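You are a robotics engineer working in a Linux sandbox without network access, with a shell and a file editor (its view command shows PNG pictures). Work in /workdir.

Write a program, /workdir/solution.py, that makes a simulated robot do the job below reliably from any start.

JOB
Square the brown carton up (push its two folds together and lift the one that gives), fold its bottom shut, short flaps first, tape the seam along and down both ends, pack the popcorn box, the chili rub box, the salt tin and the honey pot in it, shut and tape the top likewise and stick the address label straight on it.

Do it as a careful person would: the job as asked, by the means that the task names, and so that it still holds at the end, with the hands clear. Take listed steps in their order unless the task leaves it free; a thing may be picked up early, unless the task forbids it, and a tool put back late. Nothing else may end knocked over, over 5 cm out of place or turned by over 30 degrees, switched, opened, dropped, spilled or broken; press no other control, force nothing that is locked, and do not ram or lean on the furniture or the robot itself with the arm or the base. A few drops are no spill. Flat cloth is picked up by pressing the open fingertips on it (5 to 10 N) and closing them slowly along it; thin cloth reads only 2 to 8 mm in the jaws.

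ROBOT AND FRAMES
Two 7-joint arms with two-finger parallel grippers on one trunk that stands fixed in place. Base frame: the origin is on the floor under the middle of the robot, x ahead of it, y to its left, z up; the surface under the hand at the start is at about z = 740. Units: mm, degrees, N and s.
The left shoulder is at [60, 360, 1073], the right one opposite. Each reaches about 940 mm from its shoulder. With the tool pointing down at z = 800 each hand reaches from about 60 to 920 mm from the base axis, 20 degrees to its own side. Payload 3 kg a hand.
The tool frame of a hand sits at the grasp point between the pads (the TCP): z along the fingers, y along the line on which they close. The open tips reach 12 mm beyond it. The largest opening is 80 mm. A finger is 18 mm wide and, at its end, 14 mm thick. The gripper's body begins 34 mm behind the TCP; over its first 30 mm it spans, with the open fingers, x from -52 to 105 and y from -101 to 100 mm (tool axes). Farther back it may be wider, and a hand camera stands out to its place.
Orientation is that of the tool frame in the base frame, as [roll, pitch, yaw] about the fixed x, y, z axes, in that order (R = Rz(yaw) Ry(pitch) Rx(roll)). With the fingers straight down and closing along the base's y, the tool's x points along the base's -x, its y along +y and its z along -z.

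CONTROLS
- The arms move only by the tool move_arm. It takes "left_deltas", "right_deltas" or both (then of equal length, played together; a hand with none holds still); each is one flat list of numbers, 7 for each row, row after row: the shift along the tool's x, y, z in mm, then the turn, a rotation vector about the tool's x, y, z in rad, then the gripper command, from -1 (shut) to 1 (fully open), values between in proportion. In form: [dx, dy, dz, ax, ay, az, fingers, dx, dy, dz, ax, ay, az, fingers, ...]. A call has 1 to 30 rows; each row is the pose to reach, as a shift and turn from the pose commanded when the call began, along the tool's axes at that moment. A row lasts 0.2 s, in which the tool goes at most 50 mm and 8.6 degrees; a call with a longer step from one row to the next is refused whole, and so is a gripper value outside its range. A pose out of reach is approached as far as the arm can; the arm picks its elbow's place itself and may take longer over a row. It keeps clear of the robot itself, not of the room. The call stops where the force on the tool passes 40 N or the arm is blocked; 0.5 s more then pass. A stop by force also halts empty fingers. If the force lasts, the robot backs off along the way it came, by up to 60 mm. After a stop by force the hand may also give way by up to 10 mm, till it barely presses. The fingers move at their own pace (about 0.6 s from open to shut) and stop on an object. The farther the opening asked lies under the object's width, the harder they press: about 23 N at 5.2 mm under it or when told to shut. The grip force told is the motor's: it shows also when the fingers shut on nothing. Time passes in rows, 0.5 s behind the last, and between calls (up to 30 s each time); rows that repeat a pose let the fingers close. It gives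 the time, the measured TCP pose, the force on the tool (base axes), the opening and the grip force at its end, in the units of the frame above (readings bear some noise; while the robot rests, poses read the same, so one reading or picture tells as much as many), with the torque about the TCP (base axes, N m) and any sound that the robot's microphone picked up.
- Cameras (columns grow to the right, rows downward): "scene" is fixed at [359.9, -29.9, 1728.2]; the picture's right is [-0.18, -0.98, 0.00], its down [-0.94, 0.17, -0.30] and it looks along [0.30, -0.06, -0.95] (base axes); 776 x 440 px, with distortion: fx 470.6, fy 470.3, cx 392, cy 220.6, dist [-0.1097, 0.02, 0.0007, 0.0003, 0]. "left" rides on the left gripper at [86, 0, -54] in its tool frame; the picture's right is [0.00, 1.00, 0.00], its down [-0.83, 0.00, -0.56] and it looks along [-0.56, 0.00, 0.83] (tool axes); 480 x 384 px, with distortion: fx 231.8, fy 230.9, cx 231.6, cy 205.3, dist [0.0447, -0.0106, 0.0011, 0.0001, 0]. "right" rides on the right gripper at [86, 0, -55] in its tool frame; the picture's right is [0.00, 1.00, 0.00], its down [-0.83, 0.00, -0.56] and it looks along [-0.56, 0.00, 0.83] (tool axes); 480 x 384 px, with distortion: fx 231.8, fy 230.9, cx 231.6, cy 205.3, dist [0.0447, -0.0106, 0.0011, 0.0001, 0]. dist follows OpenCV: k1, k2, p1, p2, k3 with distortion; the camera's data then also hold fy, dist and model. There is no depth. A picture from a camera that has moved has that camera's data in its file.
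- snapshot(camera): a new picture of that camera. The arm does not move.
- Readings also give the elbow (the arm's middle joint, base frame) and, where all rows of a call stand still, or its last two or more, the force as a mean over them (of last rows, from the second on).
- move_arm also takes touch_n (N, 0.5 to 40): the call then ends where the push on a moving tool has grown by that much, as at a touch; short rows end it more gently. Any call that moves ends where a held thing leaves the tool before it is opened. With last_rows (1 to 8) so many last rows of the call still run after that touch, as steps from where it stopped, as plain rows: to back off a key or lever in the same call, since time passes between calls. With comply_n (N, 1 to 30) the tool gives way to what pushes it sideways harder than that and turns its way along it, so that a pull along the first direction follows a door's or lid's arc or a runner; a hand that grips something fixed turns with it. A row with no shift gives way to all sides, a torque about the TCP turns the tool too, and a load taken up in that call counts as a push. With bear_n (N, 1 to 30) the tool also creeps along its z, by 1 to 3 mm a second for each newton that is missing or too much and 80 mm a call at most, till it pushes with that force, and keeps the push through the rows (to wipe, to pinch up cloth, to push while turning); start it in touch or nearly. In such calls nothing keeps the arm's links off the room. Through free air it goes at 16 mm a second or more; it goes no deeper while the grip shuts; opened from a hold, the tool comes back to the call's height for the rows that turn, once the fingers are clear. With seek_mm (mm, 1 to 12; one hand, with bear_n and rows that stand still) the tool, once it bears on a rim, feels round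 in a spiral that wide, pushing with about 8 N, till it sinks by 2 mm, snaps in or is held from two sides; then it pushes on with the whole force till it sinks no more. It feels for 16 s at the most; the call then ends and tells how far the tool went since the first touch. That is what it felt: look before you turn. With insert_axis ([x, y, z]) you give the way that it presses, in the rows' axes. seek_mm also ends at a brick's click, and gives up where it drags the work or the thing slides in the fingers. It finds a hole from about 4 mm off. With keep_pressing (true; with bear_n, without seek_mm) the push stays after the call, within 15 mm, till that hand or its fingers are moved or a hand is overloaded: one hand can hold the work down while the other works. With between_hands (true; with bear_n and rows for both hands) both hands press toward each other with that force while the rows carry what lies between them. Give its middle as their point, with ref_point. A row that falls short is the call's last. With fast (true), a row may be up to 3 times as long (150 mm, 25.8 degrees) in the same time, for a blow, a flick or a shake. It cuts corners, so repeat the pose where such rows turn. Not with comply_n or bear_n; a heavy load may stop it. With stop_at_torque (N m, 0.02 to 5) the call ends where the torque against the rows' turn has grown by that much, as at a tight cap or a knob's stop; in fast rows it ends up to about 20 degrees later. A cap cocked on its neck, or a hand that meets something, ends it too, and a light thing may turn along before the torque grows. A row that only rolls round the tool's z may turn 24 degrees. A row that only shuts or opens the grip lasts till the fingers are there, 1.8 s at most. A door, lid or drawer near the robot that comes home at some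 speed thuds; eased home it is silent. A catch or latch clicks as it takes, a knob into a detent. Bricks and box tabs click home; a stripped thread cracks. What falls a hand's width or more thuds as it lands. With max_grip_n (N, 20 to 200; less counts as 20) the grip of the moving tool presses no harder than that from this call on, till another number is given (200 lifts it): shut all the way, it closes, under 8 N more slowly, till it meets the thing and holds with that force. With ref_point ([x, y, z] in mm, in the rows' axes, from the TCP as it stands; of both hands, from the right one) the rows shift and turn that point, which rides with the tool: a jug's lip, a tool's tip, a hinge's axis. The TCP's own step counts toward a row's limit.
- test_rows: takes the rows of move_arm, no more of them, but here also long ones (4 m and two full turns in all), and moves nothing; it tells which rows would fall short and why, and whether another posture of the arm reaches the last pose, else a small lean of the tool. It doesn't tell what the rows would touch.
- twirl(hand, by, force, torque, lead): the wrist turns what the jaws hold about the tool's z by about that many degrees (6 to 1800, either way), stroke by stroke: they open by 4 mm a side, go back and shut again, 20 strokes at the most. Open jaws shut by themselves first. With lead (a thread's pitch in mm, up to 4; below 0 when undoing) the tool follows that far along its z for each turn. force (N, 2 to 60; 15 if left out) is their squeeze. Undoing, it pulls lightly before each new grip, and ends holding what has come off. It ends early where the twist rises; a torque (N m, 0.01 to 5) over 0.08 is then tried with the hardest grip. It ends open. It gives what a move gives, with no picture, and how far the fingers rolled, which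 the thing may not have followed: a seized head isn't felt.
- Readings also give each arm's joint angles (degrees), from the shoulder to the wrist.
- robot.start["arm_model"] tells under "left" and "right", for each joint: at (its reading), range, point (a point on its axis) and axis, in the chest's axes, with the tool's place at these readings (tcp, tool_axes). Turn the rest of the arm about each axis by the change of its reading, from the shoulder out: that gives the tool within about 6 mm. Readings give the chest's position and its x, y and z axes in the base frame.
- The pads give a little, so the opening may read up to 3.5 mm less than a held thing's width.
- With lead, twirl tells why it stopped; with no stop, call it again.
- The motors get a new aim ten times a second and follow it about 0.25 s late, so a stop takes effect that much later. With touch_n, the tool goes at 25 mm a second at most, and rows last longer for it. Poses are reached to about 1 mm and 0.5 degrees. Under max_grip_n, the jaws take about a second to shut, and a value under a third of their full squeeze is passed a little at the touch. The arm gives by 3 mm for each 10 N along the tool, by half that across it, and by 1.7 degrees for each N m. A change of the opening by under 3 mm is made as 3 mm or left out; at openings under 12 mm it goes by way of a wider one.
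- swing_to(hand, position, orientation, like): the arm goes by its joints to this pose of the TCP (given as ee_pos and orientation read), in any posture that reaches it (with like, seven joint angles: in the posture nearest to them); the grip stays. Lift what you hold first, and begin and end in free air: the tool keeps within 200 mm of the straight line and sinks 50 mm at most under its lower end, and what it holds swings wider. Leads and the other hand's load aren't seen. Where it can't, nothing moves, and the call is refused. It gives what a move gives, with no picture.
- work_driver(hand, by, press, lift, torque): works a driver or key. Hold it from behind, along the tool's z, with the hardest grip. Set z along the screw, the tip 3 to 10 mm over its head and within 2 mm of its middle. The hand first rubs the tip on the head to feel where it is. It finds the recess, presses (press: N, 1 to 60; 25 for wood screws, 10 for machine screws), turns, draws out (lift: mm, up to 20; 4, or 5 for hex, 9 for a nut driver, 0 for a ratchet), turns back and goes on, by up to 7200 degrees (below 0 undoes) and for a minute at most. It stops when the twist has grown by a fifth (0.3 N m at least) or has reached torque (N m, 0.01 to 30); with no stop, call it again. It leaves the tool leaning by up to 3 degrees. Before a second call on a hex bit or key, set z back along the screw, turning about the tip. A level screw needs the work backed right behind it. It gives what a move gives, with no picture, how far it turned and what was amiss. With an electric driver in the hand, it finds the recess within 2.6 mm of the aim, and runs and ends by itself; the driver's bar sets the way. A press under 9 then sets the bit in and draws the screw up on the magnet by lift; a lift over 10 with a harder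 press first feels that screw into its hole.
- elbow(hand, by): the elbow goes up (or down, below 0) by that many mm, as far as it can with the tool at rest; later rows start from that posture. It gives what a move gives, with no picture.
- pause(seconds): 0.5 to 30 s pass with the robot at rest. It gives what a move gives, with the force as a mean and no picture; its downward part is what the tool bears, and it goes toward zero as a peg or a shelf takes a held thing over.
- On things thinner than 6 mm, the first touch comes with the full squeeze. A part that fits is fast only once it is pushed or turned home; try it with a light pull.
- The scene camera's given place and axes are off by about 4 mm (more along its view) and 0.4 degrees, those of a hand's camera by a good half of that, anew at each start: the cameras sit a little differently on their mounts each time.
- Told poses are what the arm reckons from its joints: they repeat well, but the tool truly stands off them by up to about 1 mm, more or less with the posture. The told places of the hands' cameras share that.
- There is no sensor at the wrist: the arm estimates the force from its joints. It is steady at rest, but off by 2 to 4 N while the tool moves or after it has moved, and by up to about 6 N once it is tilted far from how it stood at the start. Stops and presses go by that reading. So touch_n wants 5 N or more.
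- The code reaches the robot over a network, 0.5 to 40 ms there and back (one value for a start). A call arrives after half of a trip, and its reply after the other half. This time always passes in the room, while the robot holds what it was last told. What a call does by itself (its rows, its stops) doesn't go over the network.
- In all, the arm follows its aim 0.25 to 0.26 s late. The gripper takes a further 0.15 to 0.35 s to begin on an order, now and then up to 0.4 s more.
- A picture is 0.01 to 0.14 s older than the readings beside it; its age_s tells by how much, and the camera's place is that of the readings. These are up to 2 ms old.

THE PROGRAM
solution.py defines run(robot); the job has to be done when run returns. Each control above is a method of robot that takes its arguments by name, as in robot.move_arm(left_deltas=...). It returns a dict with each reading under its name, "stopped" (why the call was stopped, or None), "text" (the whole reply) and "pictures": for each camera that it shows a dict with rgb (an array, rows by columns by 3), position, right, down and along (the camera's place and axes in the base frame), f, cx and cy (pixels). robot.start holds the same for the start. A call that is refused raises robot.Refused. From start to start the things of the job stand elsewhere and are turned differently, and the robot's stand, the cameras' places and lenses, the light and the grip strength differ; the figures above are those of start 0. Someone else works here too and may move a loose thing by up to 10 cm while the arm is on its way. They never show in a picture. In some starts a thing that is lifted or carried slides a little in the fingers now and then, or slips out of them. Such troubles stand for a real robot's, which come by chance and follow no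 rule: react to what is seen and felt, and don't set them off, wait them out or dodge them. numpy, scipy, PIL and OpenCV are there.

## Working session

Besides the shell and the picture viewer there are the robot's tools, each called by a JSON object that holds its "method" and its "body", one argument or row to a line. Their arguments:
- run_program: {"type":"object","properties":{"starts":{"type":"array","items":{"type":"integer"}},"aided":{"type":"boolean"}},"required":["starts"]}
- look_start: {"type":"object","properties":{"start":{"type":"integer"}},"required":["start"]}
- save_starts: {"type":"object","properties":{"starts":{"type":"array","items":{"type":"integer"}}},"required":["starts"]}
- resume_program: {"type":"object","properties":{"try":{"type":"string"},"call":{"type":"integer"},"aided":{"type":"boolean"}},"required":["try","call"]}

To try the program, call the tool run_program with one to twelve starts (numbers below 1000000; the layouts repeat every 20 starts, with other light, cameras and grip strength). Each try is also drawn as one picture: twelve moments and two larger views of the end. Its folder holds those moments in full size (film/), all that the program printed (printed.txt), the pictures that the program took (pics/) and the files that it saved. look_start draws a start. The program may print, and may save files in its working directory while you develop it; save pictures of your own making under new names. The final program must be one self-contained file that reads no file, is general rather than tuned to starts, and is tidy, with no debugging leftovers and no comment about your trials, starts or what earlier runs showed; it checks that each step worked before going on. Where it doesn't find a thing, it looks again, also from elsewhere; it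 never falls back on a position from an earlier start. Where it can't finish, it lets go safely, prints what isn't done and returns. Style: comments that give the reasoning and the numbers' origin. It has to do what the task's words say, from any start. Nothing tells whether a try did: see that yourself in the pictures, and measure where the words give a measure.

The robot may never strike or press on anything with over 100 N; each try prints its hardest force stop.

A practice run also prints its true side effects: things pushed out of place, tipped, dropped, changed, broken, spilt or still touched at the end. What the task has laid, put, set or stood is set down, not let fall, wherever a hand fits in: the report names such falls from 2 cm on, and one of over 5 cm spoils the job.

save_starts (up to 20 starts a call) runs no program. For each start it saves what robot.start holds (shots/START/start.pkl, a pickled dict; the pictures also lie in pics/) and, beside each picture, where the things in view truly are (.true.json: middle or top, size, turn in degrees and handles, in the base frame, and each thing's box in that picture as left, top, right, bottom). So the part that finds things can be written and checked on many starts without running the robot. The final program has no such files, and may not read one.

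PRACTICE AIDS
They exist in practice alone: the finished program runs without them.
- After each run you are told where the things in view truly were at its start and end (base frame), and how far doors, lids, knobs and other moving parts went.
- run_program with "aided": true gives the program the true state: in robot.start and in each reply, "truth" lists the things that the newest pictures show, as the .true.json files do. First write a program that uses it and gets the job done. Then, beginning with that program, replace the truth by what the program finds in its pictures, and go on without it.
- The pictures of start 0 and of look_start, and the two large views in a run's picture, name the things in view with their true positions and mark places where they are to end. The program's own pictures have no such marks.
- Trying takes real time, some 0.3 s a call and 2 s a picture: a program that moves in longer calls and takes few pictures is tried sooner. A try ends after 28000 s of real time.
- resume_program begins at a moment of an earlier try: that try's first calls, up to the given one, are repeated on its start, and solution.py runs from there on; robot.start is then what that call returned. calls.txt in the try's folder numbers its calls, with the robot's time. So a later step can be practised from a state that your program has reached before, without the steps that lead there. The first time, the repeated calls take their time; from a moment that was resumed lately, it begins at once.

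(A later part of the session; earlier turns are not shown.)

View /workdir/v/sheet0.png

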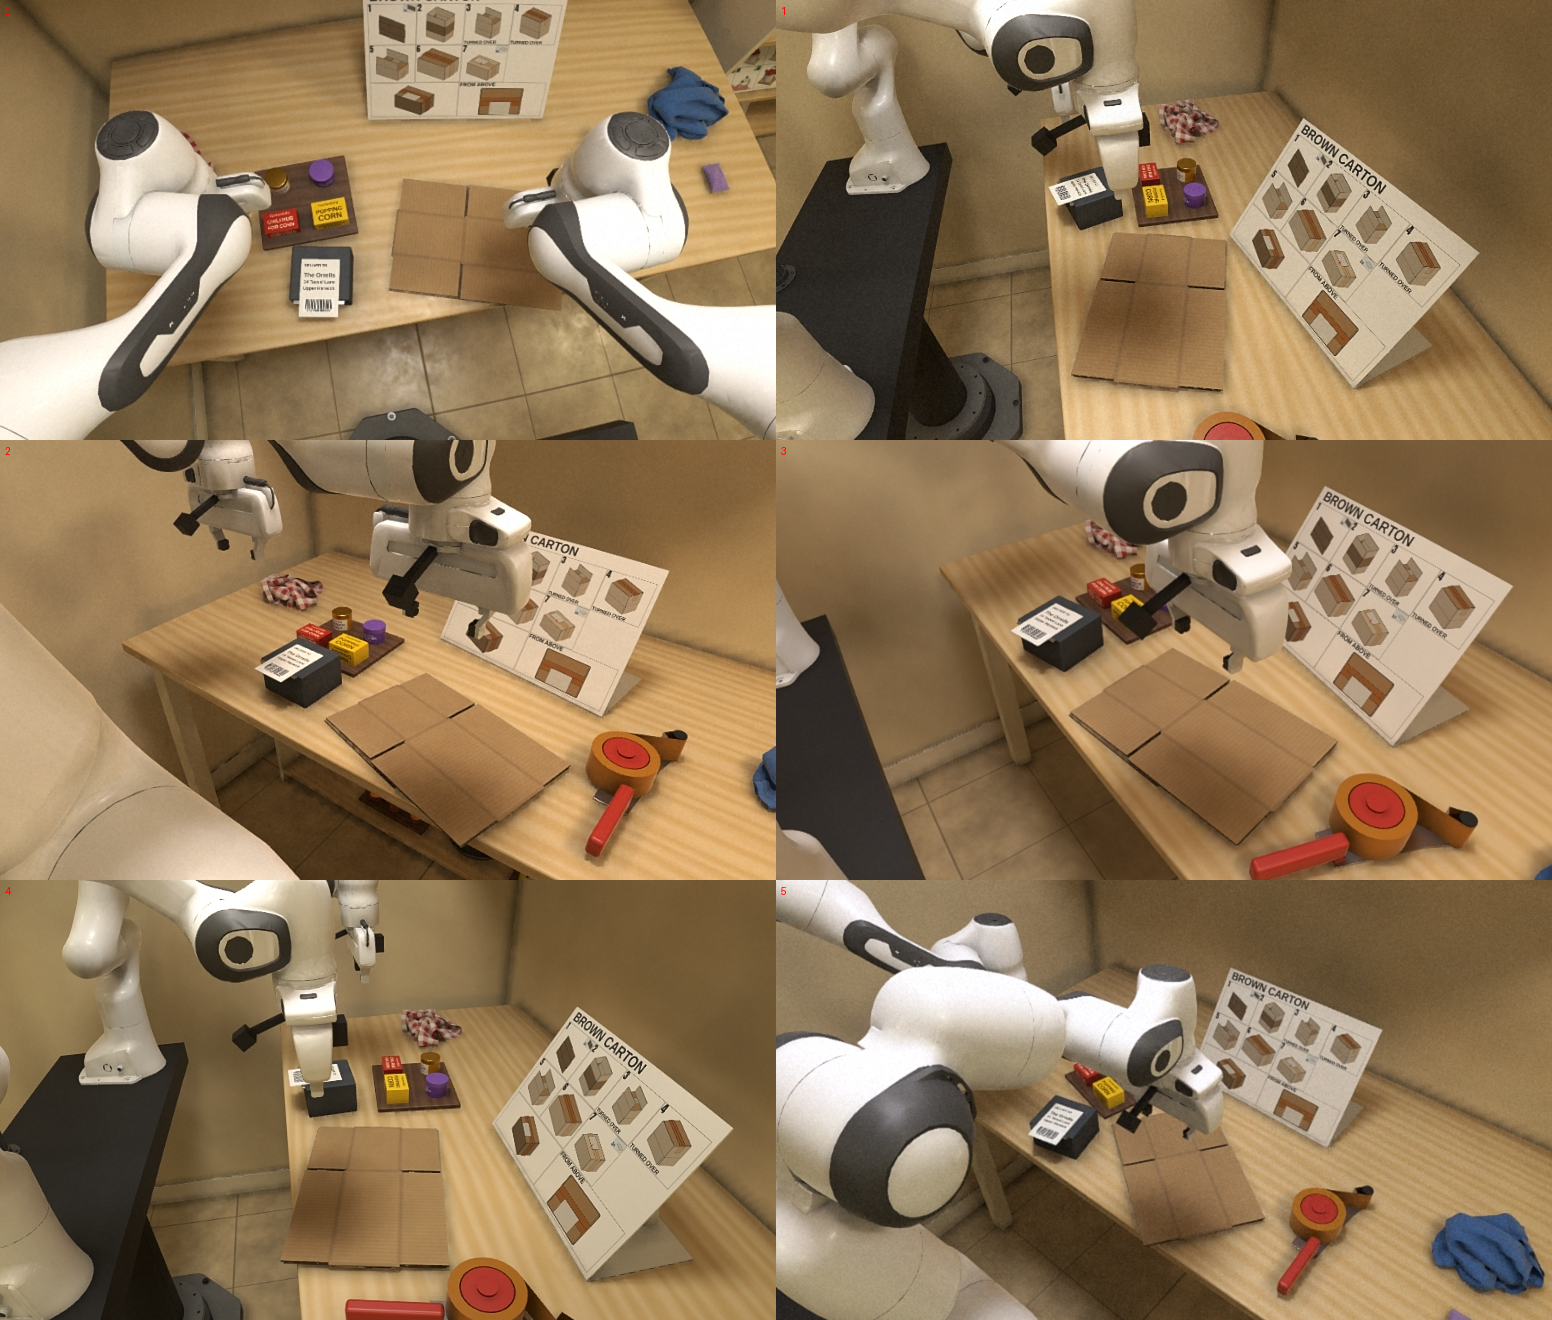

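View /workdir/v/sheet12.png

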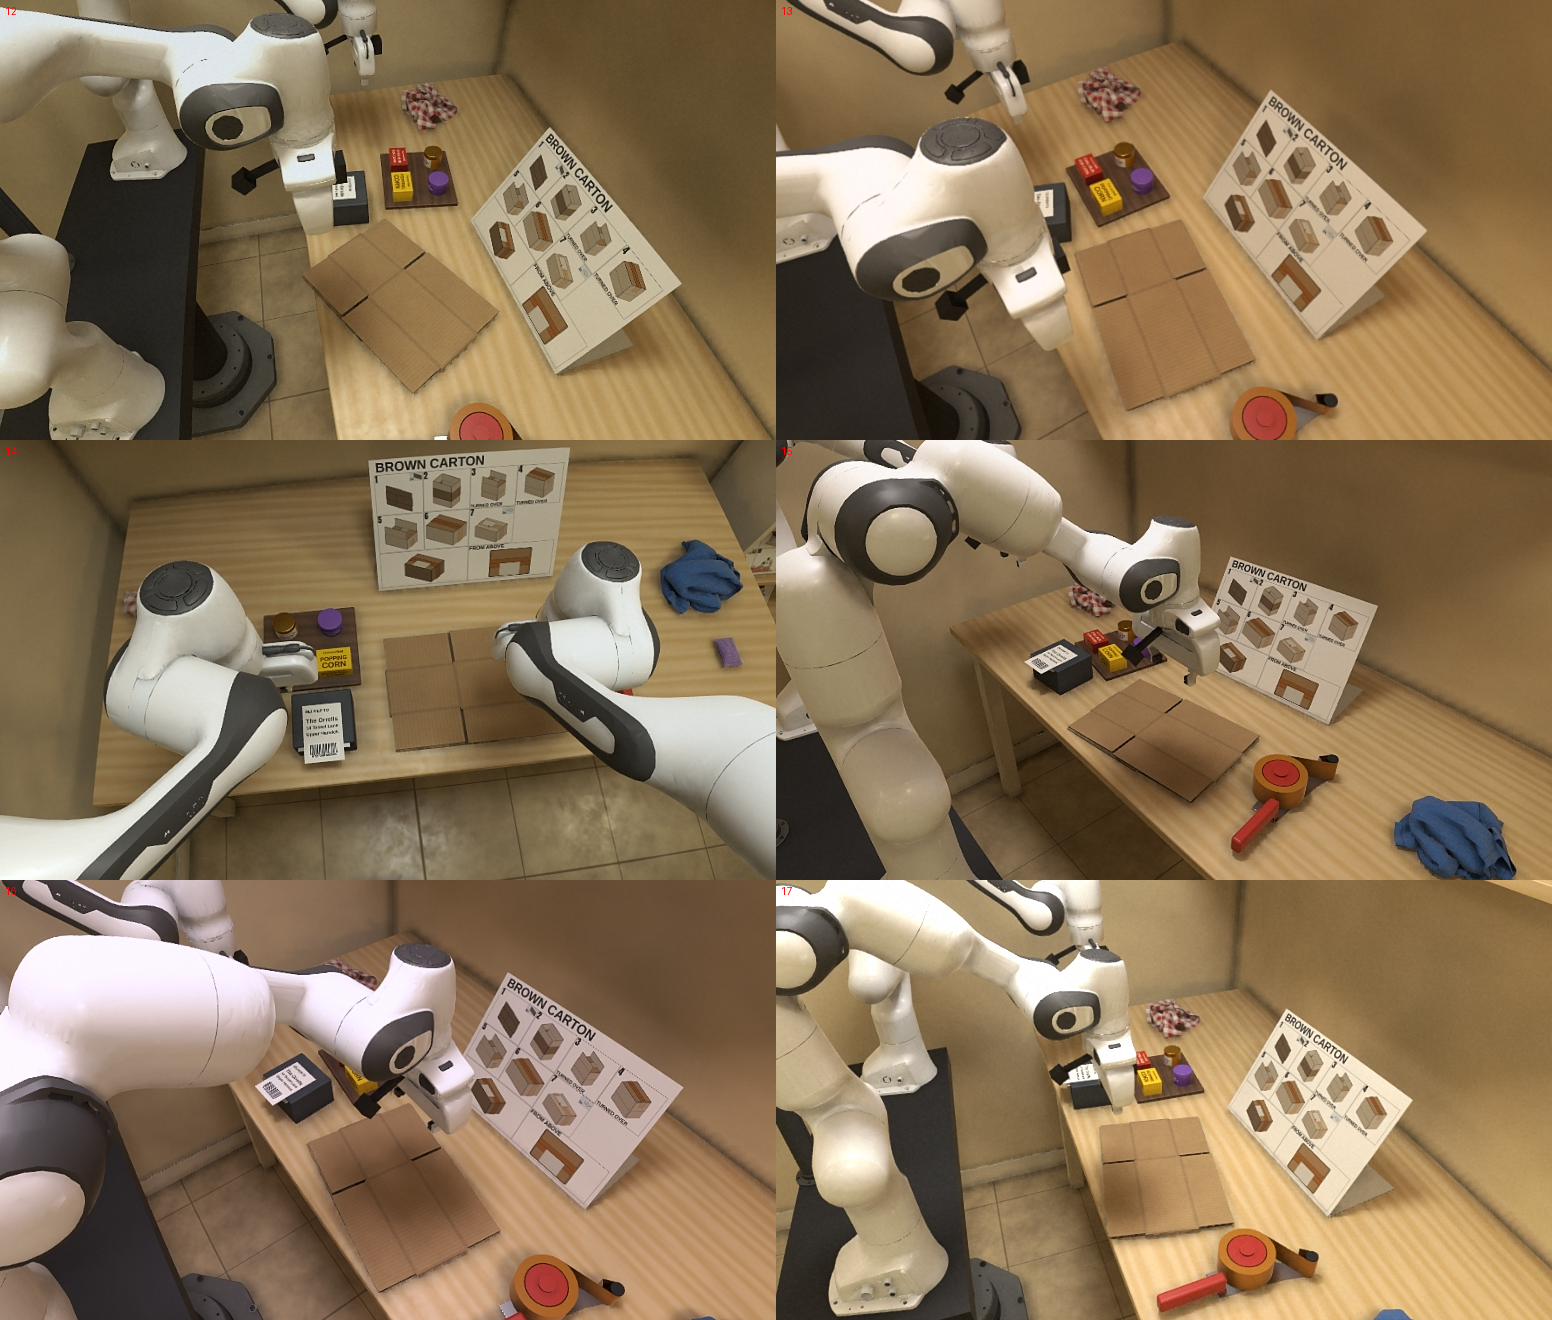

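```bash
cd /workdir; cat > lib0.py <<'E'
import numpy as np, json, pickle
from scipy.spatial.transform import Rotation as Rot, Slerp
from PIL import Image
def unit(v):
    v=np.asarray(v,float); return v/np.linalg.norm(v)
def frame(z,x=None,y=None):
    z=unit(z)
    if x is not None:
        x=np.asarray(x,float); x=unit(x-z*(x@z)); y=np.cross(z,x)
    else:
        y=np.asarray(y,float); y=unit(y-z*(y@z)); x=np.cross(y,z)
    return np.column_stack([x,y,z])
DOWN=frame([0,0,-1],x=[-1,0,0])
def rz(a): return Rot.from_euler('z',a,degrees=True).as_matrix()
def rax(ax,a): return Rot.from_rotvec(unit(ax)*np.radians(a)).as_matrix()
class Bot:
    def __init__(s,robot):
        s.r=robot; s.last=robot.start; s.cmd={}; s.g={}
        for h in('left','right'):
            s.cmd[h]=s.meas(h); s.g[h]=s.last[h+'_width']/40-1
            s.g[h]=float(np.clip(s.g[h],-1,1))
    def meas(s,h):
        return np.array(s.last[h+'_ee_pos'],float),Rot.from_euler('xyz',s.last[h+'_orientation'],degrees=True).as_matrix()
    def line(s,a,b,n):
        sl=Slerp([0,1],Rot.from_matrix([a[1],b[1]]))
        return [(a[0]+(b[0]-a[0])*t,sl(t).as_matrix()) for t in np.linspace(0,1,n+1)[1:]]
    def steps(s,a,b,v,w):
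        return max(1,int(np.ceil(max(np.linalg.norm(b[0]-a[0])/v,np.degrees(Rot.from_matrix(a[1].T@b[1]).magnitude())/w))))
    def play(s,paths,grip=None,**kw):
        n=max(len(p) for p in paths.values())
        for k in range(0,n,30):
            args={}
            for h,P in paths.items():
                P=P+[P[-1]]*(n-len(P)); p0,R0=s.cmd[h]; rows=[]
                if grip and h in grip: s.g[h]=grip[h]
                for p,R in P[k:k+30]:
                    rows+=list(R0.T@(p-p0))+list(Rot.from_matrix(R0.T@R).as_rotvec())+[s.g[h]]
                args[h+'_deltas']=[float(x) for x in rows]; s.cmd[h]=P[k:k+30][-1]
            s.last=s.r.move_arm(**args,**kw)
            if s.last['stopped']:
                print('STOP',s.last['stopped'])
                for h in paths: s.cmd[h]=s.meas(h)
                break
        return s.last
    def go(s,left=None,right=None,v=45,w=8,grip=None,**kw):
        T={h:(np.array(t[0],float),t[1]) for h,t in(('left',left),('right',right)) if t is not None}
        n=max(s.steps(s.cmd[h],t,v,w) for h,t in T.items())
        return s.play({h:s.line(s.cmd[h],t,n) for h,t in T.items()},grip,**kw)
    def snap(s,cam,name=None):
        r=s.r.snapshot(camera=cam); p=r['pictures'][cam]
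        if name:
            Image.fromarray(p['rgb']).save(name+'.png'); pickle.dump((p,r.get('truth')),open(name+'.pkl','wb'))
        return r
    def lookpose(s,eye,at,up):
        """tool pose that puts the camera at eye looking at at; picture's down ~ up arg"""
        al=unit(np.array(at,float)-eye); dn=np.array(up,float); dn=unit(dn-al*(dn@al)); rt=np.cross(dn,al)
        Ct=np.column_stack([[0,1,0],[-0.8269,0,-0.5624],[-0.5624,0,0.8269]])
        R=np.column_stack([rt,dn,al])@Ct.T
        R=Rot.from_matrix(R).as_matrix()
        return np.array(eye,float)-R@np.array([86,0,-55.]),R
E
cat > solution.py <<'E'
import sys; sys.path.insert(0,'/workdir')
from lib0 import *
def run(robot):
    b=Bot(robot)
    print(robot.start['truth'])
    r=b.go(left=([550,350,1100],DOWN),right=([600,-230,1050],DOWN))
    print(r['text']); print(r.keys()); print(r['pictures'].keys())
    print(b.snap('scene','a_scene')['truth'])
    for i,(eye,at) in enumerate([([700,-250,1100],[1000,-250,870]),([780,-170,1050],[1000,-170,920]),([780,-330,1050],[1000,-330,920]),([740,-250,960],[950,-250,800])]):
        r=b.go(right=b.lookpose(np.array(eye),at,[0,0,1])); print(r['right_ee_pos'],r['right_orientation'])
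        b.snap('right',f'a_sign{i}')
    b.go(right=([600,-450,1050],DOWN))
    for i,(eye,at,up) in enumerate([([660,-560,1020],[660,-560,760],[1,0,0]),([700,-560,950],[720,-560,760],[1,0,0]),([560,-560,930],[640,-560,760],[1,0,0]),([680,-430,900],[680,-560,760],[0,-1,0]),([700,-700,930],[700,-560,760],[1,0,0])]):
        r=b.go(right=b.lookpose(np.array(eye),at,up)); print(r['right_ee_pos'],r['right_orientation'])
        print(b.snap('right',f'a_gun{i}')['truth'])
    b.go(right=([600,-500,1100],DOWN))
    for i,(eye,at,up) in enumerate([([520,60,1020],[560,60,800],[1,0,0]),([400,60,900],[520,60,790],[1,0,0]),([500,200,900],[540,60,790],[0,-1,0])]):
        r=b.go(left=b.lookpose(np.array(eye),at,up)); print(r['left_ee_pos'],r['left_orientation'])
        print(b.snap('left',f'a_lab{i}')['truth'])
E
```

```text
(no output)
```

{"method": "run_program", "body": {
  "starts": [14],
  "aided": true
}}

```text
start 14: the program ran to its end; ended at 32 s after 28 calls; force stops 0; side effects: none; picture: runs/003_start14/film.png
truly, at the start (base frame, mm): brown carton middle [629.0, -185.0, 742.0], turned -90.0 degrees; popcorn box middle [700.0, 32.0, 771.0], turned -90.0 degrees; brown carton inside top [581.0, -185.0, 818.0], turned -90.0 degrees; chili rub box middle [700.0, 138.0, 768.0], turned -90.0 degrees; salt tin middle [796.0, 35.0, 772.0], turned -90.0 degrees; honey pot middle [796.0, 135.0, 775.0], turned -90.0 degrees; address label middle [537.0, 60.0, 815.0], turned -90.0 degrees; brown carton back wall middle [629.0, -335.0, 751.0], turned to 178.0 degrees (shut 90.0, open 0.0); brown carton back bottom flap middle [537.0, -335.0, 751.0], turned to 0.0 degrees (shut 90.0, open 0.0); brown carton back top flap middle [720.0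, -335.0, 751.0], turned to 0.0 degrees (shut 90.0, open 0.0); brown carton front bottom flap middle [537.0, -185.0, 742.0], turned to 0.0 degrees (shut 90.0, open 0.0); label feeder middle [563.0, 60.0, 777.0], turned -90.0 degrees; brown carton left bottom flap middle [541.0, -150.0, 748.0], turned to 0.0 degrees (shut 90.0, open 0.0); brown carton left wall middle [629.0, -150.0, 748.0], turned to 2.0 degrees (shut 90.0, open 0.0); brown carton front top flap middle [720.0, -185.0, 742.0], turned to 0.0 degrees (shut 90.0, open 0.0); red tape gun middle [659.0, -559.0, 769.0], turned 0.0 degrees
truly, at the end (base frame, mm): popcorn box middle [700.0, 32.0, 771.0], turned -90.0 degrees; brown carton inside top [581.0, -185.0, 818.0], turned -90.0 degrees; chili rub box middle [700.0, 138.0, 768.0], turned -90.0 degrees; salt tin middle [796.0, 35.0, 772.0], turned -90.0 degrees; honey pot middle [796.0, 135.0, 775.0], turned -90.0 degrees; address label middle [537.0, 60.0, 815.0], turned -90.0 degrees; label feeder middle [563.0, 60.0, 777.0], turned -90.0 degrees; gift board middle [748.0, 85.0, 746.0], turned -90.0 degrees; brown carton left bottom flap middle [541.0, -150.0, 748.0], turned to 0.0 degrees (shut 90.0, open 0.0); brown carton left wall middle [629.0, -150.0, 748.0], turned to 2.0 degrees (shut 90.0, open 0.0); brown carton front bottom flap middle [537.0, -185.0, 742.0], turned to 0.0 degrees (shut 90.0, open 0.0); brown carton back wall middle [629.0, -335.0, 751.0], turned to 178.0 degrees (shut 90.0, open 0.0); brown carton back top flap middle [720.0, -335.0, 751.0], turned to 0.0 degrees (shut 90.0, open 0.0); brown carton left top flap middle [716.0, -150.0, 748.0], turned to 0.0 degrees (shut 90.0, open 0.0); brown carton back bottom flap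 middle [537.0, -335.0, 751.0], turned to 0.0 degrees (shut 90.0, open 0.0); red tape gun middle [659.0, -559.0, 769.0], turned 0.0 degrees
truly, parts that move: brown carton back wall turns from 90 (shut) to 0 (open) degrees: 178 at the start, 178 to 178 on the way, 178 at the end; brown carton back bottom flap turns from 90 (shut) to 0 (open) degrees: 0 at the start, 0 to 0 on the way, 0 at the end; brown carton back top flap turns from 90 (shut) to 0 (open) degrees: 0 at the start, 0 to 0 on the way, 0 at the end; brown carton front bottom flap turns from 90 (shut) to 0 (open) degrees: 0 at the start, 0 to 0 on the way, 0 at the end; brown carton left bottom flap turns from 90 (shut) to 0 (open) degrees: 0 at the start, 0 to 0 on the way, 0 at the end; brown carton left wall turns from 90 (shut) to 0 (open) degrees: 2 at the start, 2 to 2 on the way, 2 at the end; brown carton front top flap turns from 90 (shut) to 0 (open) degrees: 0 at the start, 0 to 0 on the way, 0 at the end; brown carton left top flap turns from 90 (shut) to 0 (open) degrees: 0 at the start, 0 to 0 on the way, 0 at the end
 138.0, 768.0], 'size': [72.0, 46.0, 32.0], 'yaw': -90.0, 'tilt': 0, 'foot_top_z': [752.0, 784.0]}, {'name': 'salt tin', 'centre': [796.0, 35.0, 772.0], 'size': [53.0, 53.0, 40.0], 'yaw': -90.0, 'tilt': 0, 'foot_top_z': [752.0, 792.0]}, {'name': 'honey pot', 'centre': [796.0, 135.0, 775.0], 'size': [49.0, 49.0, 46.0], 'yaw': -90.0, 'tilt': 0, 'foot_top_z': [752.0, 798.0]}, {'name': 'address label', 'centre': [537.0, 60.0, 815.0], 'size': [76.0, 114.0, 0.0], 'yaw': -90.0, 'tilt': 0, 'foot_top_z': [814.0, 816.0]}, {'name': 'label feeder', 'centre': [563.0, 60.0, 777.0], 'size': [120.0, 118.0, 75.0], 'yaw': -90.0, 'tilt': 0, 'foot_top_z': [740.0, 815.0]}, {'name': 'gift board',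 'centre': [748.0, 85.0, 746.0], 'size': [210.0, 190.0, 12.0], 'yaw': -90.0, 'tilt': 0, 'foot_top_z': [740.0, 752.0]}, {'name': 'brown carton left bottom flap', 'centre': [541.0, -150.0, 748.0], 'handles': [[511.0, -174.0, 749.0]], 'moves': 'turns', 'axis': [0.0, -1.0, 0.03], 'pivot': [579.0, -150.0, 748.0], 'now': 0.0, 'shut_open': [90.0, 0.0]}, {'name': 'brown carton left wall', 'centre': [629.0, -150.0, 748.0], 'moves': 'turns', 'axis': [-1.0, 0.0, 0.0], 'pivot': [629.0, -225.0, 749.0], 'now': 2.0, 'shut_open': [90.0, 0.0]}, {'name': 'brown carton front bottom flap', 'centre': [537.0, -185.0, 742.0], 'handles': [[507.0, -149.0, 742.0]], 'moves': 'turns', 'axis': [0.0, 1.0, 0.0], 'pivot': [575.0, -185.0, 742.0], 'now': 0.0, 'shut_open': [90.0, 0.0]}, {'name': 'brown carton back wall', 'centre': [629.0, -335.0, 751.0], 'moves': 'turns', 'axis': [-1.0, 0.0, 0.0], 'pivot': [629.0, -445.0, 749.0], 'now': 178.0, 'shut_open': [90.0, 0.0]}, {'name': 'brown carton right wall', 'centre': [629.0, -370.0, 744.0], 'moves': 'turns', 'axis': [-1.0, 0.0, 0.0], 'pivot': [629.0, -295.0, 743.0], 'now': 2.0, 'shut_open': [90.0, 0.0]}, {'name': 'brown carton back top flap', 'centre': [720.0, -335.0, 751.0], 'handles': [[750.0, -335.0, 751.0]], 'moves': 'turns', 'axis': [0.0, 1.0, 0.0], 'pivot': [682.0, -335.0, 751.0], 'now': 0.0, 'shut_open': [90.0, 0.0]}, {'name': 'brown carton right top flap', 'centre': [716.0, -370.0, 744.0], 'handles': [[746.0, -370.0, 744.0]], 'moves': 'turns', 'axis': [0.0, -1.0, 0.03], 'pivot': [678.0, -370.0, 744.0], 'now': -0.0, 'shut_open': [90.0, 0.0]}, {'name': 'brown carton left top flap', 'centre': [716.0, -150.0, 748.0], 'handles': [[746.0, -150.0, 748.0]], 'moves': 'turns', 'axis': [0.0, 1.0, -0.03], 'pivot': [678.0, -150.0, 748.0], 'now': 0.0, 'shut_open':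 [90.0, 0.0]}]
```

```bash
cd /workdir; ls runs/003_start14 runs/003_start14/*; head -c 3000 runs/003_start14/printed.txt | tail -c 100; sed -n 2,30p runs/003_start14/printed.txt | cut -c1-400; cat runs/003_start14/calls.txt | cut -c1-200 | head -8; ls
```

```text
runs/003_start14/a_gun0.pkl
runs/003_start14/a_gun0.png
runs/003_start14/a_gun1.pkl
runs/003_start14/a_gun1.png
runs/003_start14/a_gun2.pkl
runs/003_start14/a_gun2.png
runs/003_start14/a_gun3.pkl
runs/003_start14/a_gun3.png
runs/003_start14/a_gun4.pkl
runs/003_start14/a_gun4.png
runs/003_start14/a_lab0.pkl
runs/003_start14/a_lab0.png
runs/003_start14/a_lab1.pkl
runs/003_start14/a_lab1.png
runs/003_start14/a_lab2.pkl
runs/003_start14/a_lab2.png
runs/003_start14/a_scene.pkl
runs/003_start14/a_scene.png
runs/003_start14/a_sign0.pkl
runs/003_start14/a_sign0.png
runs/003_start14/a_sign1.pkl
runs/003_start14/a_sign1.png
runs/003_start14/a_sign2.pkl
runs/003_start14/a_sign2.png
runs/003_start14/a_sign3.pkl
runs/003_start14/a_sign3.png
runs/003_start14/calls.txt
runs/003_start14/film.png
runs/003_start14/printed.txt
runs/003_start14/solution.py

runs/003_start14:
a_gun0.pkl
a_gun0.png
a_gun1.pkl
a_gun1.png
a_gun2.pkl
a_gun2.png
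a_gun3.pkl
a_gun3.png
a_gun4.pkl
a_gun4.png
a_lab0.pkl
a_lab0.png
a_lab1.pkl
a_lab1.png
a_lab2.pkl
a_lab2.png
a_scene.pkl
a_scene.png
a_sign0.pkl
a_sign0.png
a_sign1.pkl
a_sign1.png
a_sign2.pkl
a_sign2.png
a_sign3.pkl
a_sign3.png
calls.txt
film
film.png
pics
printed.txt
solution.py

runs/003_start14/film:
00_0s.png
01_2s.png
02_2s.png
03_8s.png
04_13s.png
05_13s.png
06_18s.png
07_18s.png
08_25s.png
09_32s.png
10_32s.png
11_32s.png

runs/003_start14/pics:
000_left.json
000_left.png
000_right.json
000_right.png
000_scene.json
000_scene.png
002_scene.json
002_scene.png
004_right.json
004_right.png
006_right.json
006_right.png
008_right.json
008_right.png
011_right.json
011_right.png
014_right.json
014_right.png
017_right.json
017_right.png
019_right.json
019_right.png
022_right.json
022_right.png
024_right.json
024_right.png
028_left.json
028_left.png
030_left.json
030_left.png
033_left.json
033_left.png
left_ft_torque: [-0.07, 0.33, 0.1]
left_width: 79.9
left_finger_force: 0.1
left_joint angles: [9.4, time: 1.6
left_ee_pos: [549.4, 350.0, 1099.9]
left_orientation: [-179.9, -0.1, -180.0]
left_force: [0.8, -0.6, -0.5]
left_ft_torque: [-0.07, 0.33, 0.1]
left_width: 79.9
left_finger_force: 0.1
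left_joint angles: [9.4, -11.3, -7.9, 126.8, -1.5, 64.4, 2.3]
left_elbow: [80.0, 367.9, 1398.9]
right_ee_pos: [599.6, -230.6, 1050.0]
right_orientation: [-179.9, 0.0, 180.0]
right_force: [-2.1, -1.6, 0.4]
right_ft_torque: [0.03, -0.24, -0.08]
right_width: 79.9
right_finger_force: 0.1
right_joint angles: [8.4, 2.4, 5.2, 118.8, -0.4, 58.8, 13.8]
right_elbow: [153.1, -339.0, 1385.0]
left joints allow a turn about the tool's z of: [210.0, -120.0]
right joints allow a turn about the tool's z of: [100.0, -220.0]
chest position: [0.0, -0.3, 1073.0]
chest axes: [[1.0, 0.0001, -0.0001], [-0.0001, 1.0, 0.0003], [0.0001, -0.0003, 1.0]]
dict_keys(['stopped', 'text', 'time', 'left_ee_pos', 'left_orientation', 'left_force', 'left_ft_torque', 'left_width', 'left_finger_force', 'left_joint angles', 'left_elbow', 'right_ee_pos', 'right_orientation', 'right_force', 'right_ft_torque', 'right_width', 'right_finger_force', 'right_joint angles', 'right_elbow', "left joints allow a turn about the tool's z of", "right joints allow a turn abo
dict_keys([])
[{'name': 'brown carton', 'centre': [629.0, -185.0, 742.0], 'size': [220.0, 106.0, 4.0], 'yaw': -90.0, 'tilt': 0, 'foot_top_z': [740.0, 743.0]}, {'name': 'popcorn box', 'centre': [700.0, 32.0, 771.0], 'size': [72.0, 50.0, 38.0], 'yaw': -90.0, 'tilt': 0, 'foot_top_z': [752.0, 790.0]}, {'name': 'brown carton inside', 'top': [581.0, -185.0, 818.0], 'size': [208.0, 138.0], 'yaw': -90.0}, {'name': 'chi
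[799.0, -250.8, 1074.9] [-180.0, 18.2, -179.9]
[880.9, -170.4, 1037.1] [-179.9, 25.1, 179.9]
[880.8, -330.0, 1037.5] [179.9, 25.3, -180.0]
[839.1, -250.4, 935.6] [-180.0, 18.8, 179.7]
[700.0, -560.0, 926.7] [179.9, -34.2, -179.9]
1 1.6 s move_arm
2 1.6 s snapshot
3 3.5 s move_arm
4 3.5 s snapshot
5 4.8 s move_arm
6 4.8 s snapshot
7 6.4 s move_arm
8 6.5 s snapshot
__pycache__
lib0.py
pics
runs
sheet.py
shots
solution.py
start0
v
```

```bash
cd /workdir; cat > mont.py <<'E'
import sys
from PIL import Image, ImageDraw
# usage: mont.py out cols scale files...
out,cols,sc=sys.argv[1],int(sys.argv[2]),float(sys.argv[3]); fs=sys.argv[4:]
ims=[Image.open(f).convert('RGB') for f in fs]
ims=[i.resize((int(i.width*sc),int(i.height*sc)),Image.LANCZOS) for i in ims]
w=max(i.width for i in ims);h=max(i.height for i in ims)
W=Image.new('RGB',(w*cols,h*((len(ims)+cols-1)//cols)))
for k,(i,f) in enumerate(zip(ims,fs)):
    ImageDraw.Draw(i).text((3,3),f.split('/')[-1],fill=(255,0,0)); W.paste(i,((k%cols)*w,(k//cols)*h))
W.save(out)
E
python3 - <<'E'
from PIL import Image
for i in range(4):
    Image.open(f'/workdir/runs/003_start14/a_sign{i}.png').rotate(180).save(f'/workdir/v/s{i}.png')
E
python3 mont.py v/m1.png 2 1.6 v/s[0-3].png; python3 mont.py v/m2.png 3 1.2 runs/003_start14/a_gun*.png runs/003_start14/a_lab*.png
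```

```text
(no output)
```

View /workdir/v/m1.png

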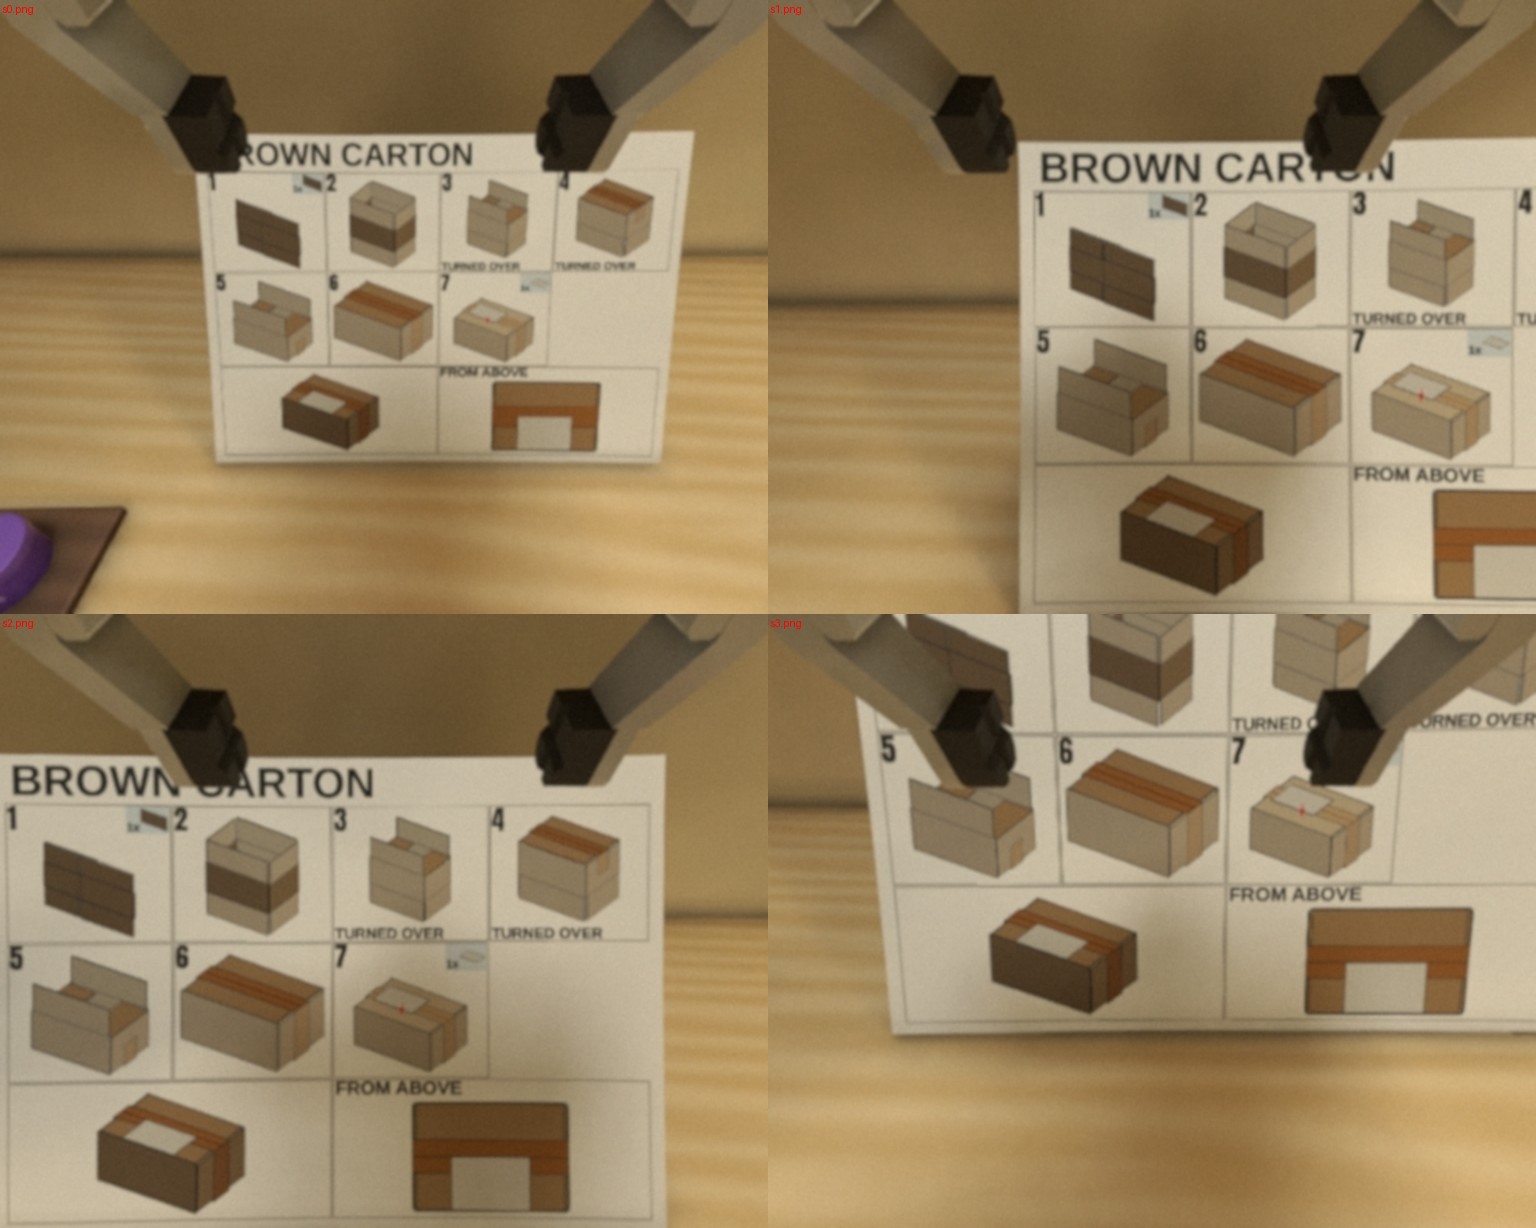

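View /workdir/v/m2.png

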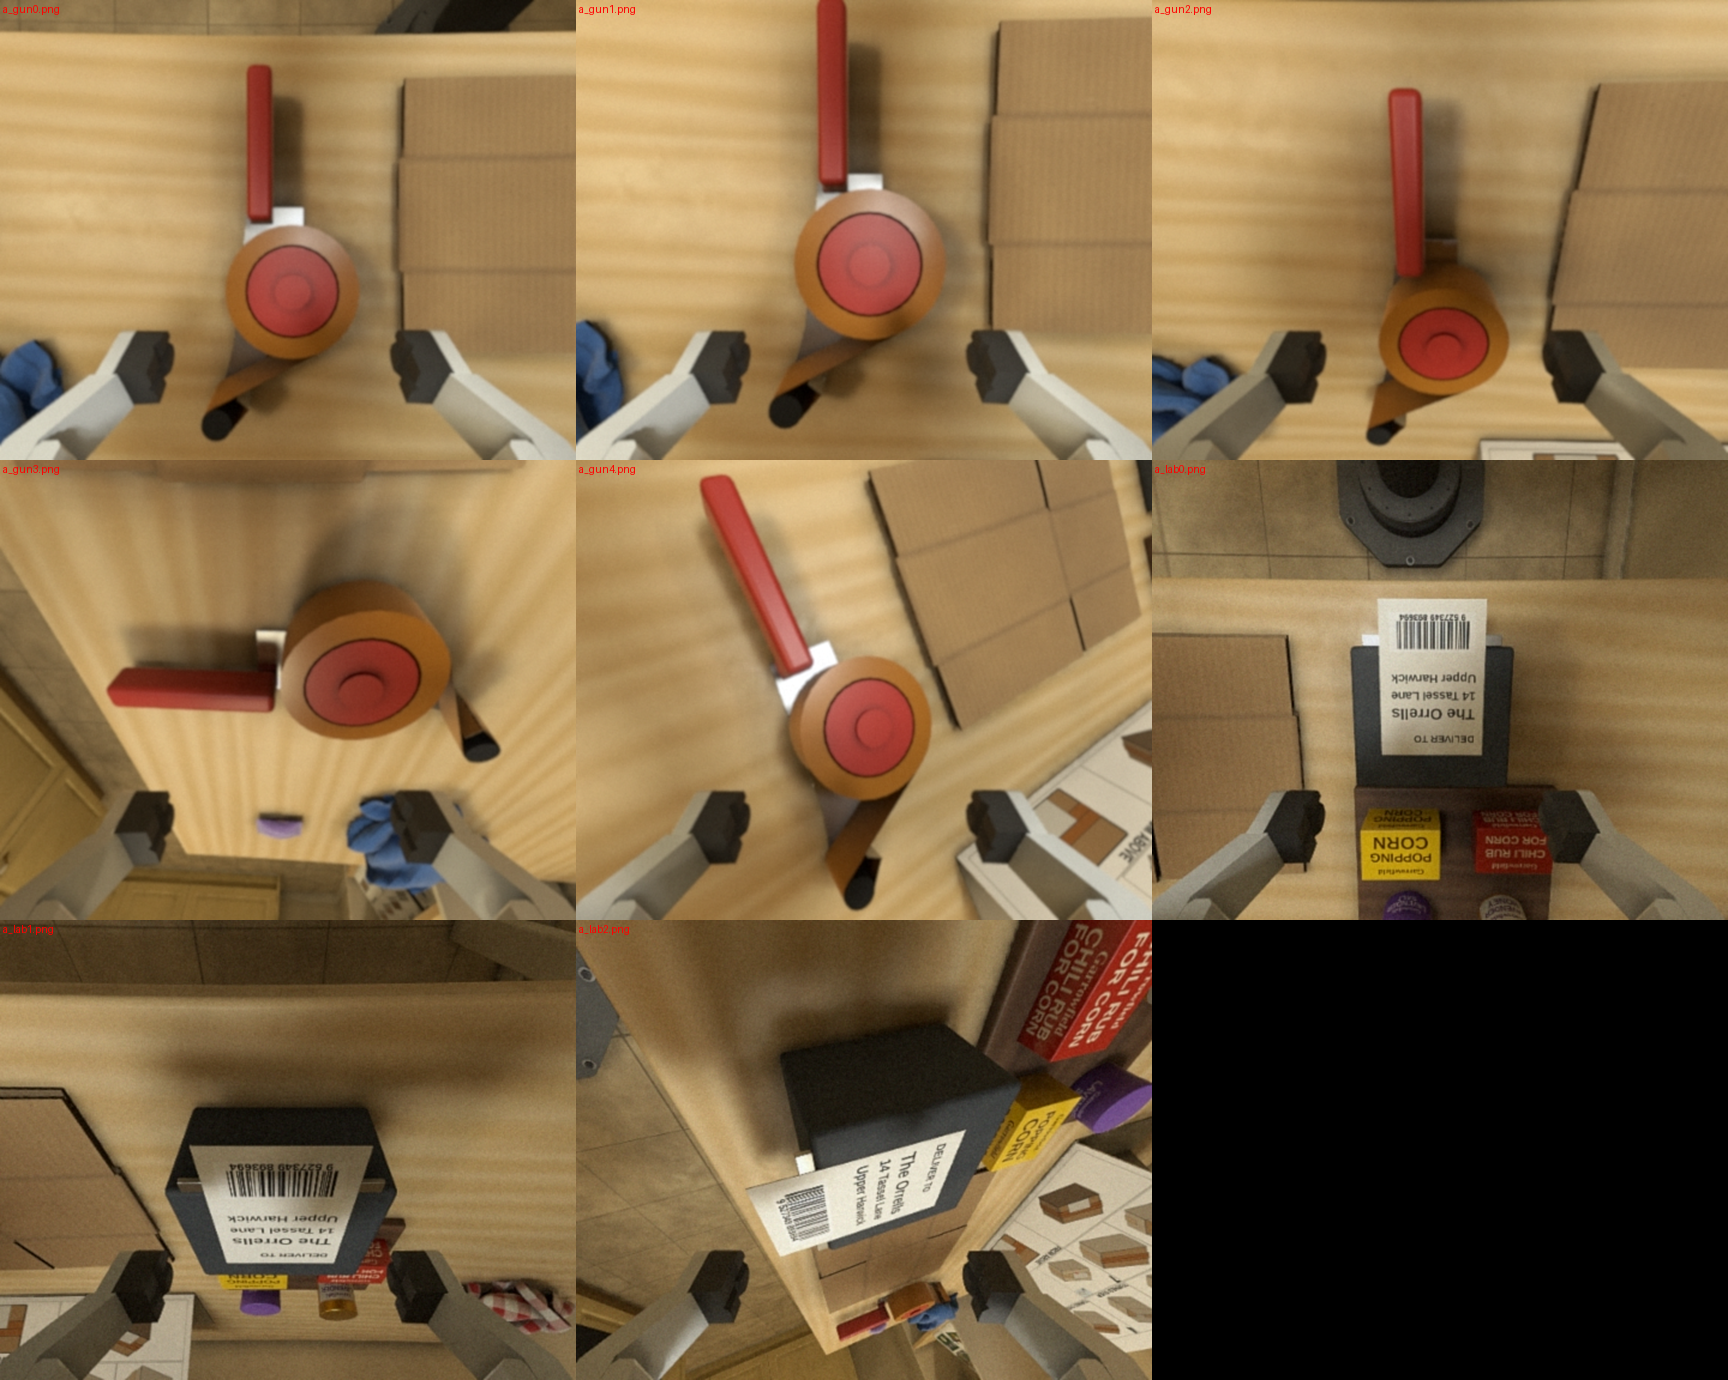

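```bash
cd /workdir; cat >> lib0.py <<'E'
def _grip(s,h,g,n=4,**kw):
    return s.play({h:[s.cmd[h]]*n},{h:g},**kw)
Bot.grip=_grip
def st(r,h): return f"{h[0]} p={r[h+'_ee_pos']} o={r[h+'_orientation']} F={r[h+'_force']} T={r[h+'_ft_torque']} w={r[h+'_width']}"
def tr(r,keys=None):
    out=[]
    for t in r.get('truth') or []:
        n=t['name'].replace('brown carton','C')
        if keys and not any(k in n for k in keys): continue
        out.append(f"{n}:{t['now']:.0f}" if 'now' in t else f"{n}@{t.get('centre',t.get('top'))} y{t.get('yaw')} t{t.get('tilt')}")
    return '; '.join(out)
E
cat > solution.py <<'E'
import sys; sys.path.insert(0,'/workdir')
from lib0 import *
def run(robot):
    b=Bot(robot)
    Rg=frame([0,0,-1],x=[-1,0,0])
    b.go(left=([550,250,1100],DOWN),right=([585,-577,900],Rg))
    b.go(right=([585,-577,769],Rg),v=25)
    r=b.grip('right',-1,6); print(st(r,'right'),r['right_finger_force'])
    b.snap('right','b_held0')
    r=b.go(right=([585,-577,900],Rg),v=25); r=robot.pause(seconds=1); print(st(r,'right'))
    print(tr(b.snap('right','b_held1'),['gun']))
    R2=rz(90)@Rg
    r=b.go(right=([600,-200,1000],R2),v=35,w=6); print(st(r,'right'))
    for i,(eye,at,up) in enumerate([([600,200,1050],[600,-50,1000],[0,0,1]),([600,150,900],[600,-50,1000],[0,0,1]),([480,110,1000],[600,-10,1000],[0,0,1]),([720,130,1000],[600,-10,1000],[0,0,1]),([600,30,1150],[600,0,1000],[0,-1,0])]):
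        try:
            r=b.go(left=b.lookpose(np.array(eye),at,up)); print(st(r,'left'))
            b.snap('left',f'b_gun{i}')
        except Exception as e: print(e)
    b.snap('scene','b_scene')
E
```

```text
(no output)
```

{"method": "run_program", "body": {
  "starts": [14],
  "aided": true
}}

```text
start 14: the program ran to its end; ended at 28 s after 19 calls; force stops 0; side effects: parcel gun is still touched; picture: runs/004_start14/film.png
truly, at the start (base frame, mm): brown carton middle [629.0, -185.0, 742.0], turned -90.0 degrees; popcorn box middle [700.0, 32.0, 771.0], turned -90.0 degrees; brown carton inside top [581.0, -185.0, 818.0], turned -90.0 degrees; chili rub box middle [700.0, 138.0, 768.0], turned -90.0 degrees; salt tin middle [796.0, 35.0, 772.0], turned -90.0 degrees; honey pot middle [796.0, 135.0, 775.0], turned -90.0 degrees; address label middle [537.0, 60.0, 815.0], turned -90.0 degrees; brown carton back wall middle [629.0, -335.0, 751.0], turned to 178.0 degrees (shut 90.0, open 0.0); brown carton back bottom flap middle [537.0, -335.0, 751.0], turned to 0.0 degrees (shut 90.0, open 0.0); brown carton back top flap middle [720.0, -335.0, 751.0], turned to 0.0 degrees (shut 90.0, open 0.0); brown carton front bottom flap middle [537.0, -185.0, 742.0], turned to 0.0 degrees (shut 90.0, open 0.0); label feeder middle [563.0, 60.0, 777.0], turned -90.0 degrees; brown carton left bottom flap middle [541.0, -150.0, 748.0], turned to 0.0 degrees (shut 90.0, open 0.0); brown carton left wall middle [629.0, -150.0, 748.0], turned to 2.0 degrees (shut 90.0, open 0.0); brown carton front top flap middle [720.0, -185.0, 742.0], turned to 0.0 degrees (shut 90.0, open 0.0); red tape gun middle [659.0, -559.0, 769.0], turned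 0.0 degrees
truly, at the end (base frame, mm): popcorn box middle [700.0, 32.0, 771.0], turned -90.0 degrees; chili rub box middle [700.0, 138.0, 768.0], turned -90.0 degrees; salt tin middle [796.0, 35.0, 772.0], turned -90.0 degrees; honey pot middle [796.0, 135.0, 775.0], turned -90.0 degrees; address label middle [537.0, 60.0, 815.0], turned -90.0 degrees; red tape gun middle [582.0, -126.0, 999.0], turned 90.0 degrees; brown carton left wall middle [629.0, -150.0, 748.0], turned to 2.0 degrees (shut 90.0, open 0.0); brown carton left bottom flap middle [541.0, -150.0, 748.0], turned to 0.0 degrees (shut 90.0, open 0.0); brown carton front bottom flap middle [537.0, -185.0, 742.0], turned to 0.0 degrees (shut 90.0, open 0.0); brown carton left top flap middle [716.0, -150.0, 748.0], turned to 0.0 degrees (shut 90.0, open 0.0); brown carton back wall middle [629.0, -335.0, 751.0], turned to 178.0 degrees (shut 90.0, open 0.0); brown carton front top flap middle [720.0, -185.0, 742.0], turned to 0.0 degrees (shut 90.0, open 0.0); brown carton back bottom flap middle [537.0, -335.0, 751.0], turned to 0.0 degrees (shut 90.0, open 0.0); label feeder middle [563.0, 60.0, 777.0], turned -90.0 degrees; brown carton back top flap middle [720.0, -335.0, 751.0], turned to 0.0 degrees (shut 90.0, open 0.0); gift board middle [748.0, 85.0, 746.0], turned -90.0 degrees
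truly, parts that move: brown carton back wall turns from 90 (shut) to 0 (open) degrees: 178 at the start, 178 to 178 on the way, 178 at the end; brown carton back bottom flap turns from 90 (shut) to 0 (open) degrees: 0 at the start, 0 to 0 on the way, 0 at the end; brown carton back top flap turns from 90 (shut) to 0 (open) degrees: 0 at the start, 0 to 0 on the way, 0 at the end; brown carton front bottom flap turns from 90 (shut) to 0 (open) degrees: 0 at the start, 0 to 0 on the way, 0 at the end; brown carton left bottom flap turns from 90 (shut) to 0 (open) degrees: 0 at the start, 0 to 0 on the way, 0 at the end; brown carton left wall turns from 90 (shut) to 0 (open) degrees: 2 at the start, 2 to 2 on the way, 2 at the end; brown carton front top flap turns from 90 (shut) to 0 (open) degrees: 0 at the start, 0 to 0 on the way, 0 at the end; brown carton right wall turns from 90 (shut) to 0 (open) degrees: 2 at the start, 2 to 2 on the way, 2 at the end
r p=[585.0, -577.1, 768.9] o=[180.0, 0.0, -179.9] F=[-1.5, -0.9, 1.4] T=[0.05, -0.27, -0.18] w=21.9 33.8
r p=[584.7, -577.4, 900.4] o=[-179.9, -0.1, -180.0] F=[-1.2, -0.6, -2.9] T=[-0.13, 0.32, -0.1] w=21.9
red tape gun@[658.0, -560.0, 900.0] y0.0 t0
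r p=[599.7, -199.9, 999.8] o=[-179.6, -0.1, -90.2] F=[-2.7, -1.4, -2.1] T=[-0.33, -0.48, -0.12] w=21.9
l p=[599.9, 99.9, 1071.4] o=[180.0, 44.7, 89.8] F=[0.7, -1.6, -0.6] T=[0.19, -0.05, 0.17] w=79.9
l p=[599.9, 82.9, 979.0] o=[-179.8, 82.4, 90.2] F=[2.6, -1.7, 0.5] T=[0.11, -0.02, 0.08] w=79.9
l p=[546.0, 44.4, 1039.7] o=[-179.9, 55.7, 135.1] F=[1.8, -1.2, -0.5] T=[0.17, 0.14, 0.2] w=79.9
l p=[658.3, 58.7, 1040.5] o=[179.7, 55.7, 48.9] F=[0.1, -1.9, -0.9] T=[0.3, 0.12, -0.06] w=79.9
l p=[602.7, -24.4, 1064.6] o=[-178.7, -19.5, 88.1] F=[0.4, 0.0, -1.4] T=[0.06, 0.17, 0.07] w=79.9
```

```bash
cd /workdir; python3 mont.py v/m2.png 3 1.25 runs/004_start14/b_gun*.png runs/004_start14/b_held1.png
```

```text
(no output)
```

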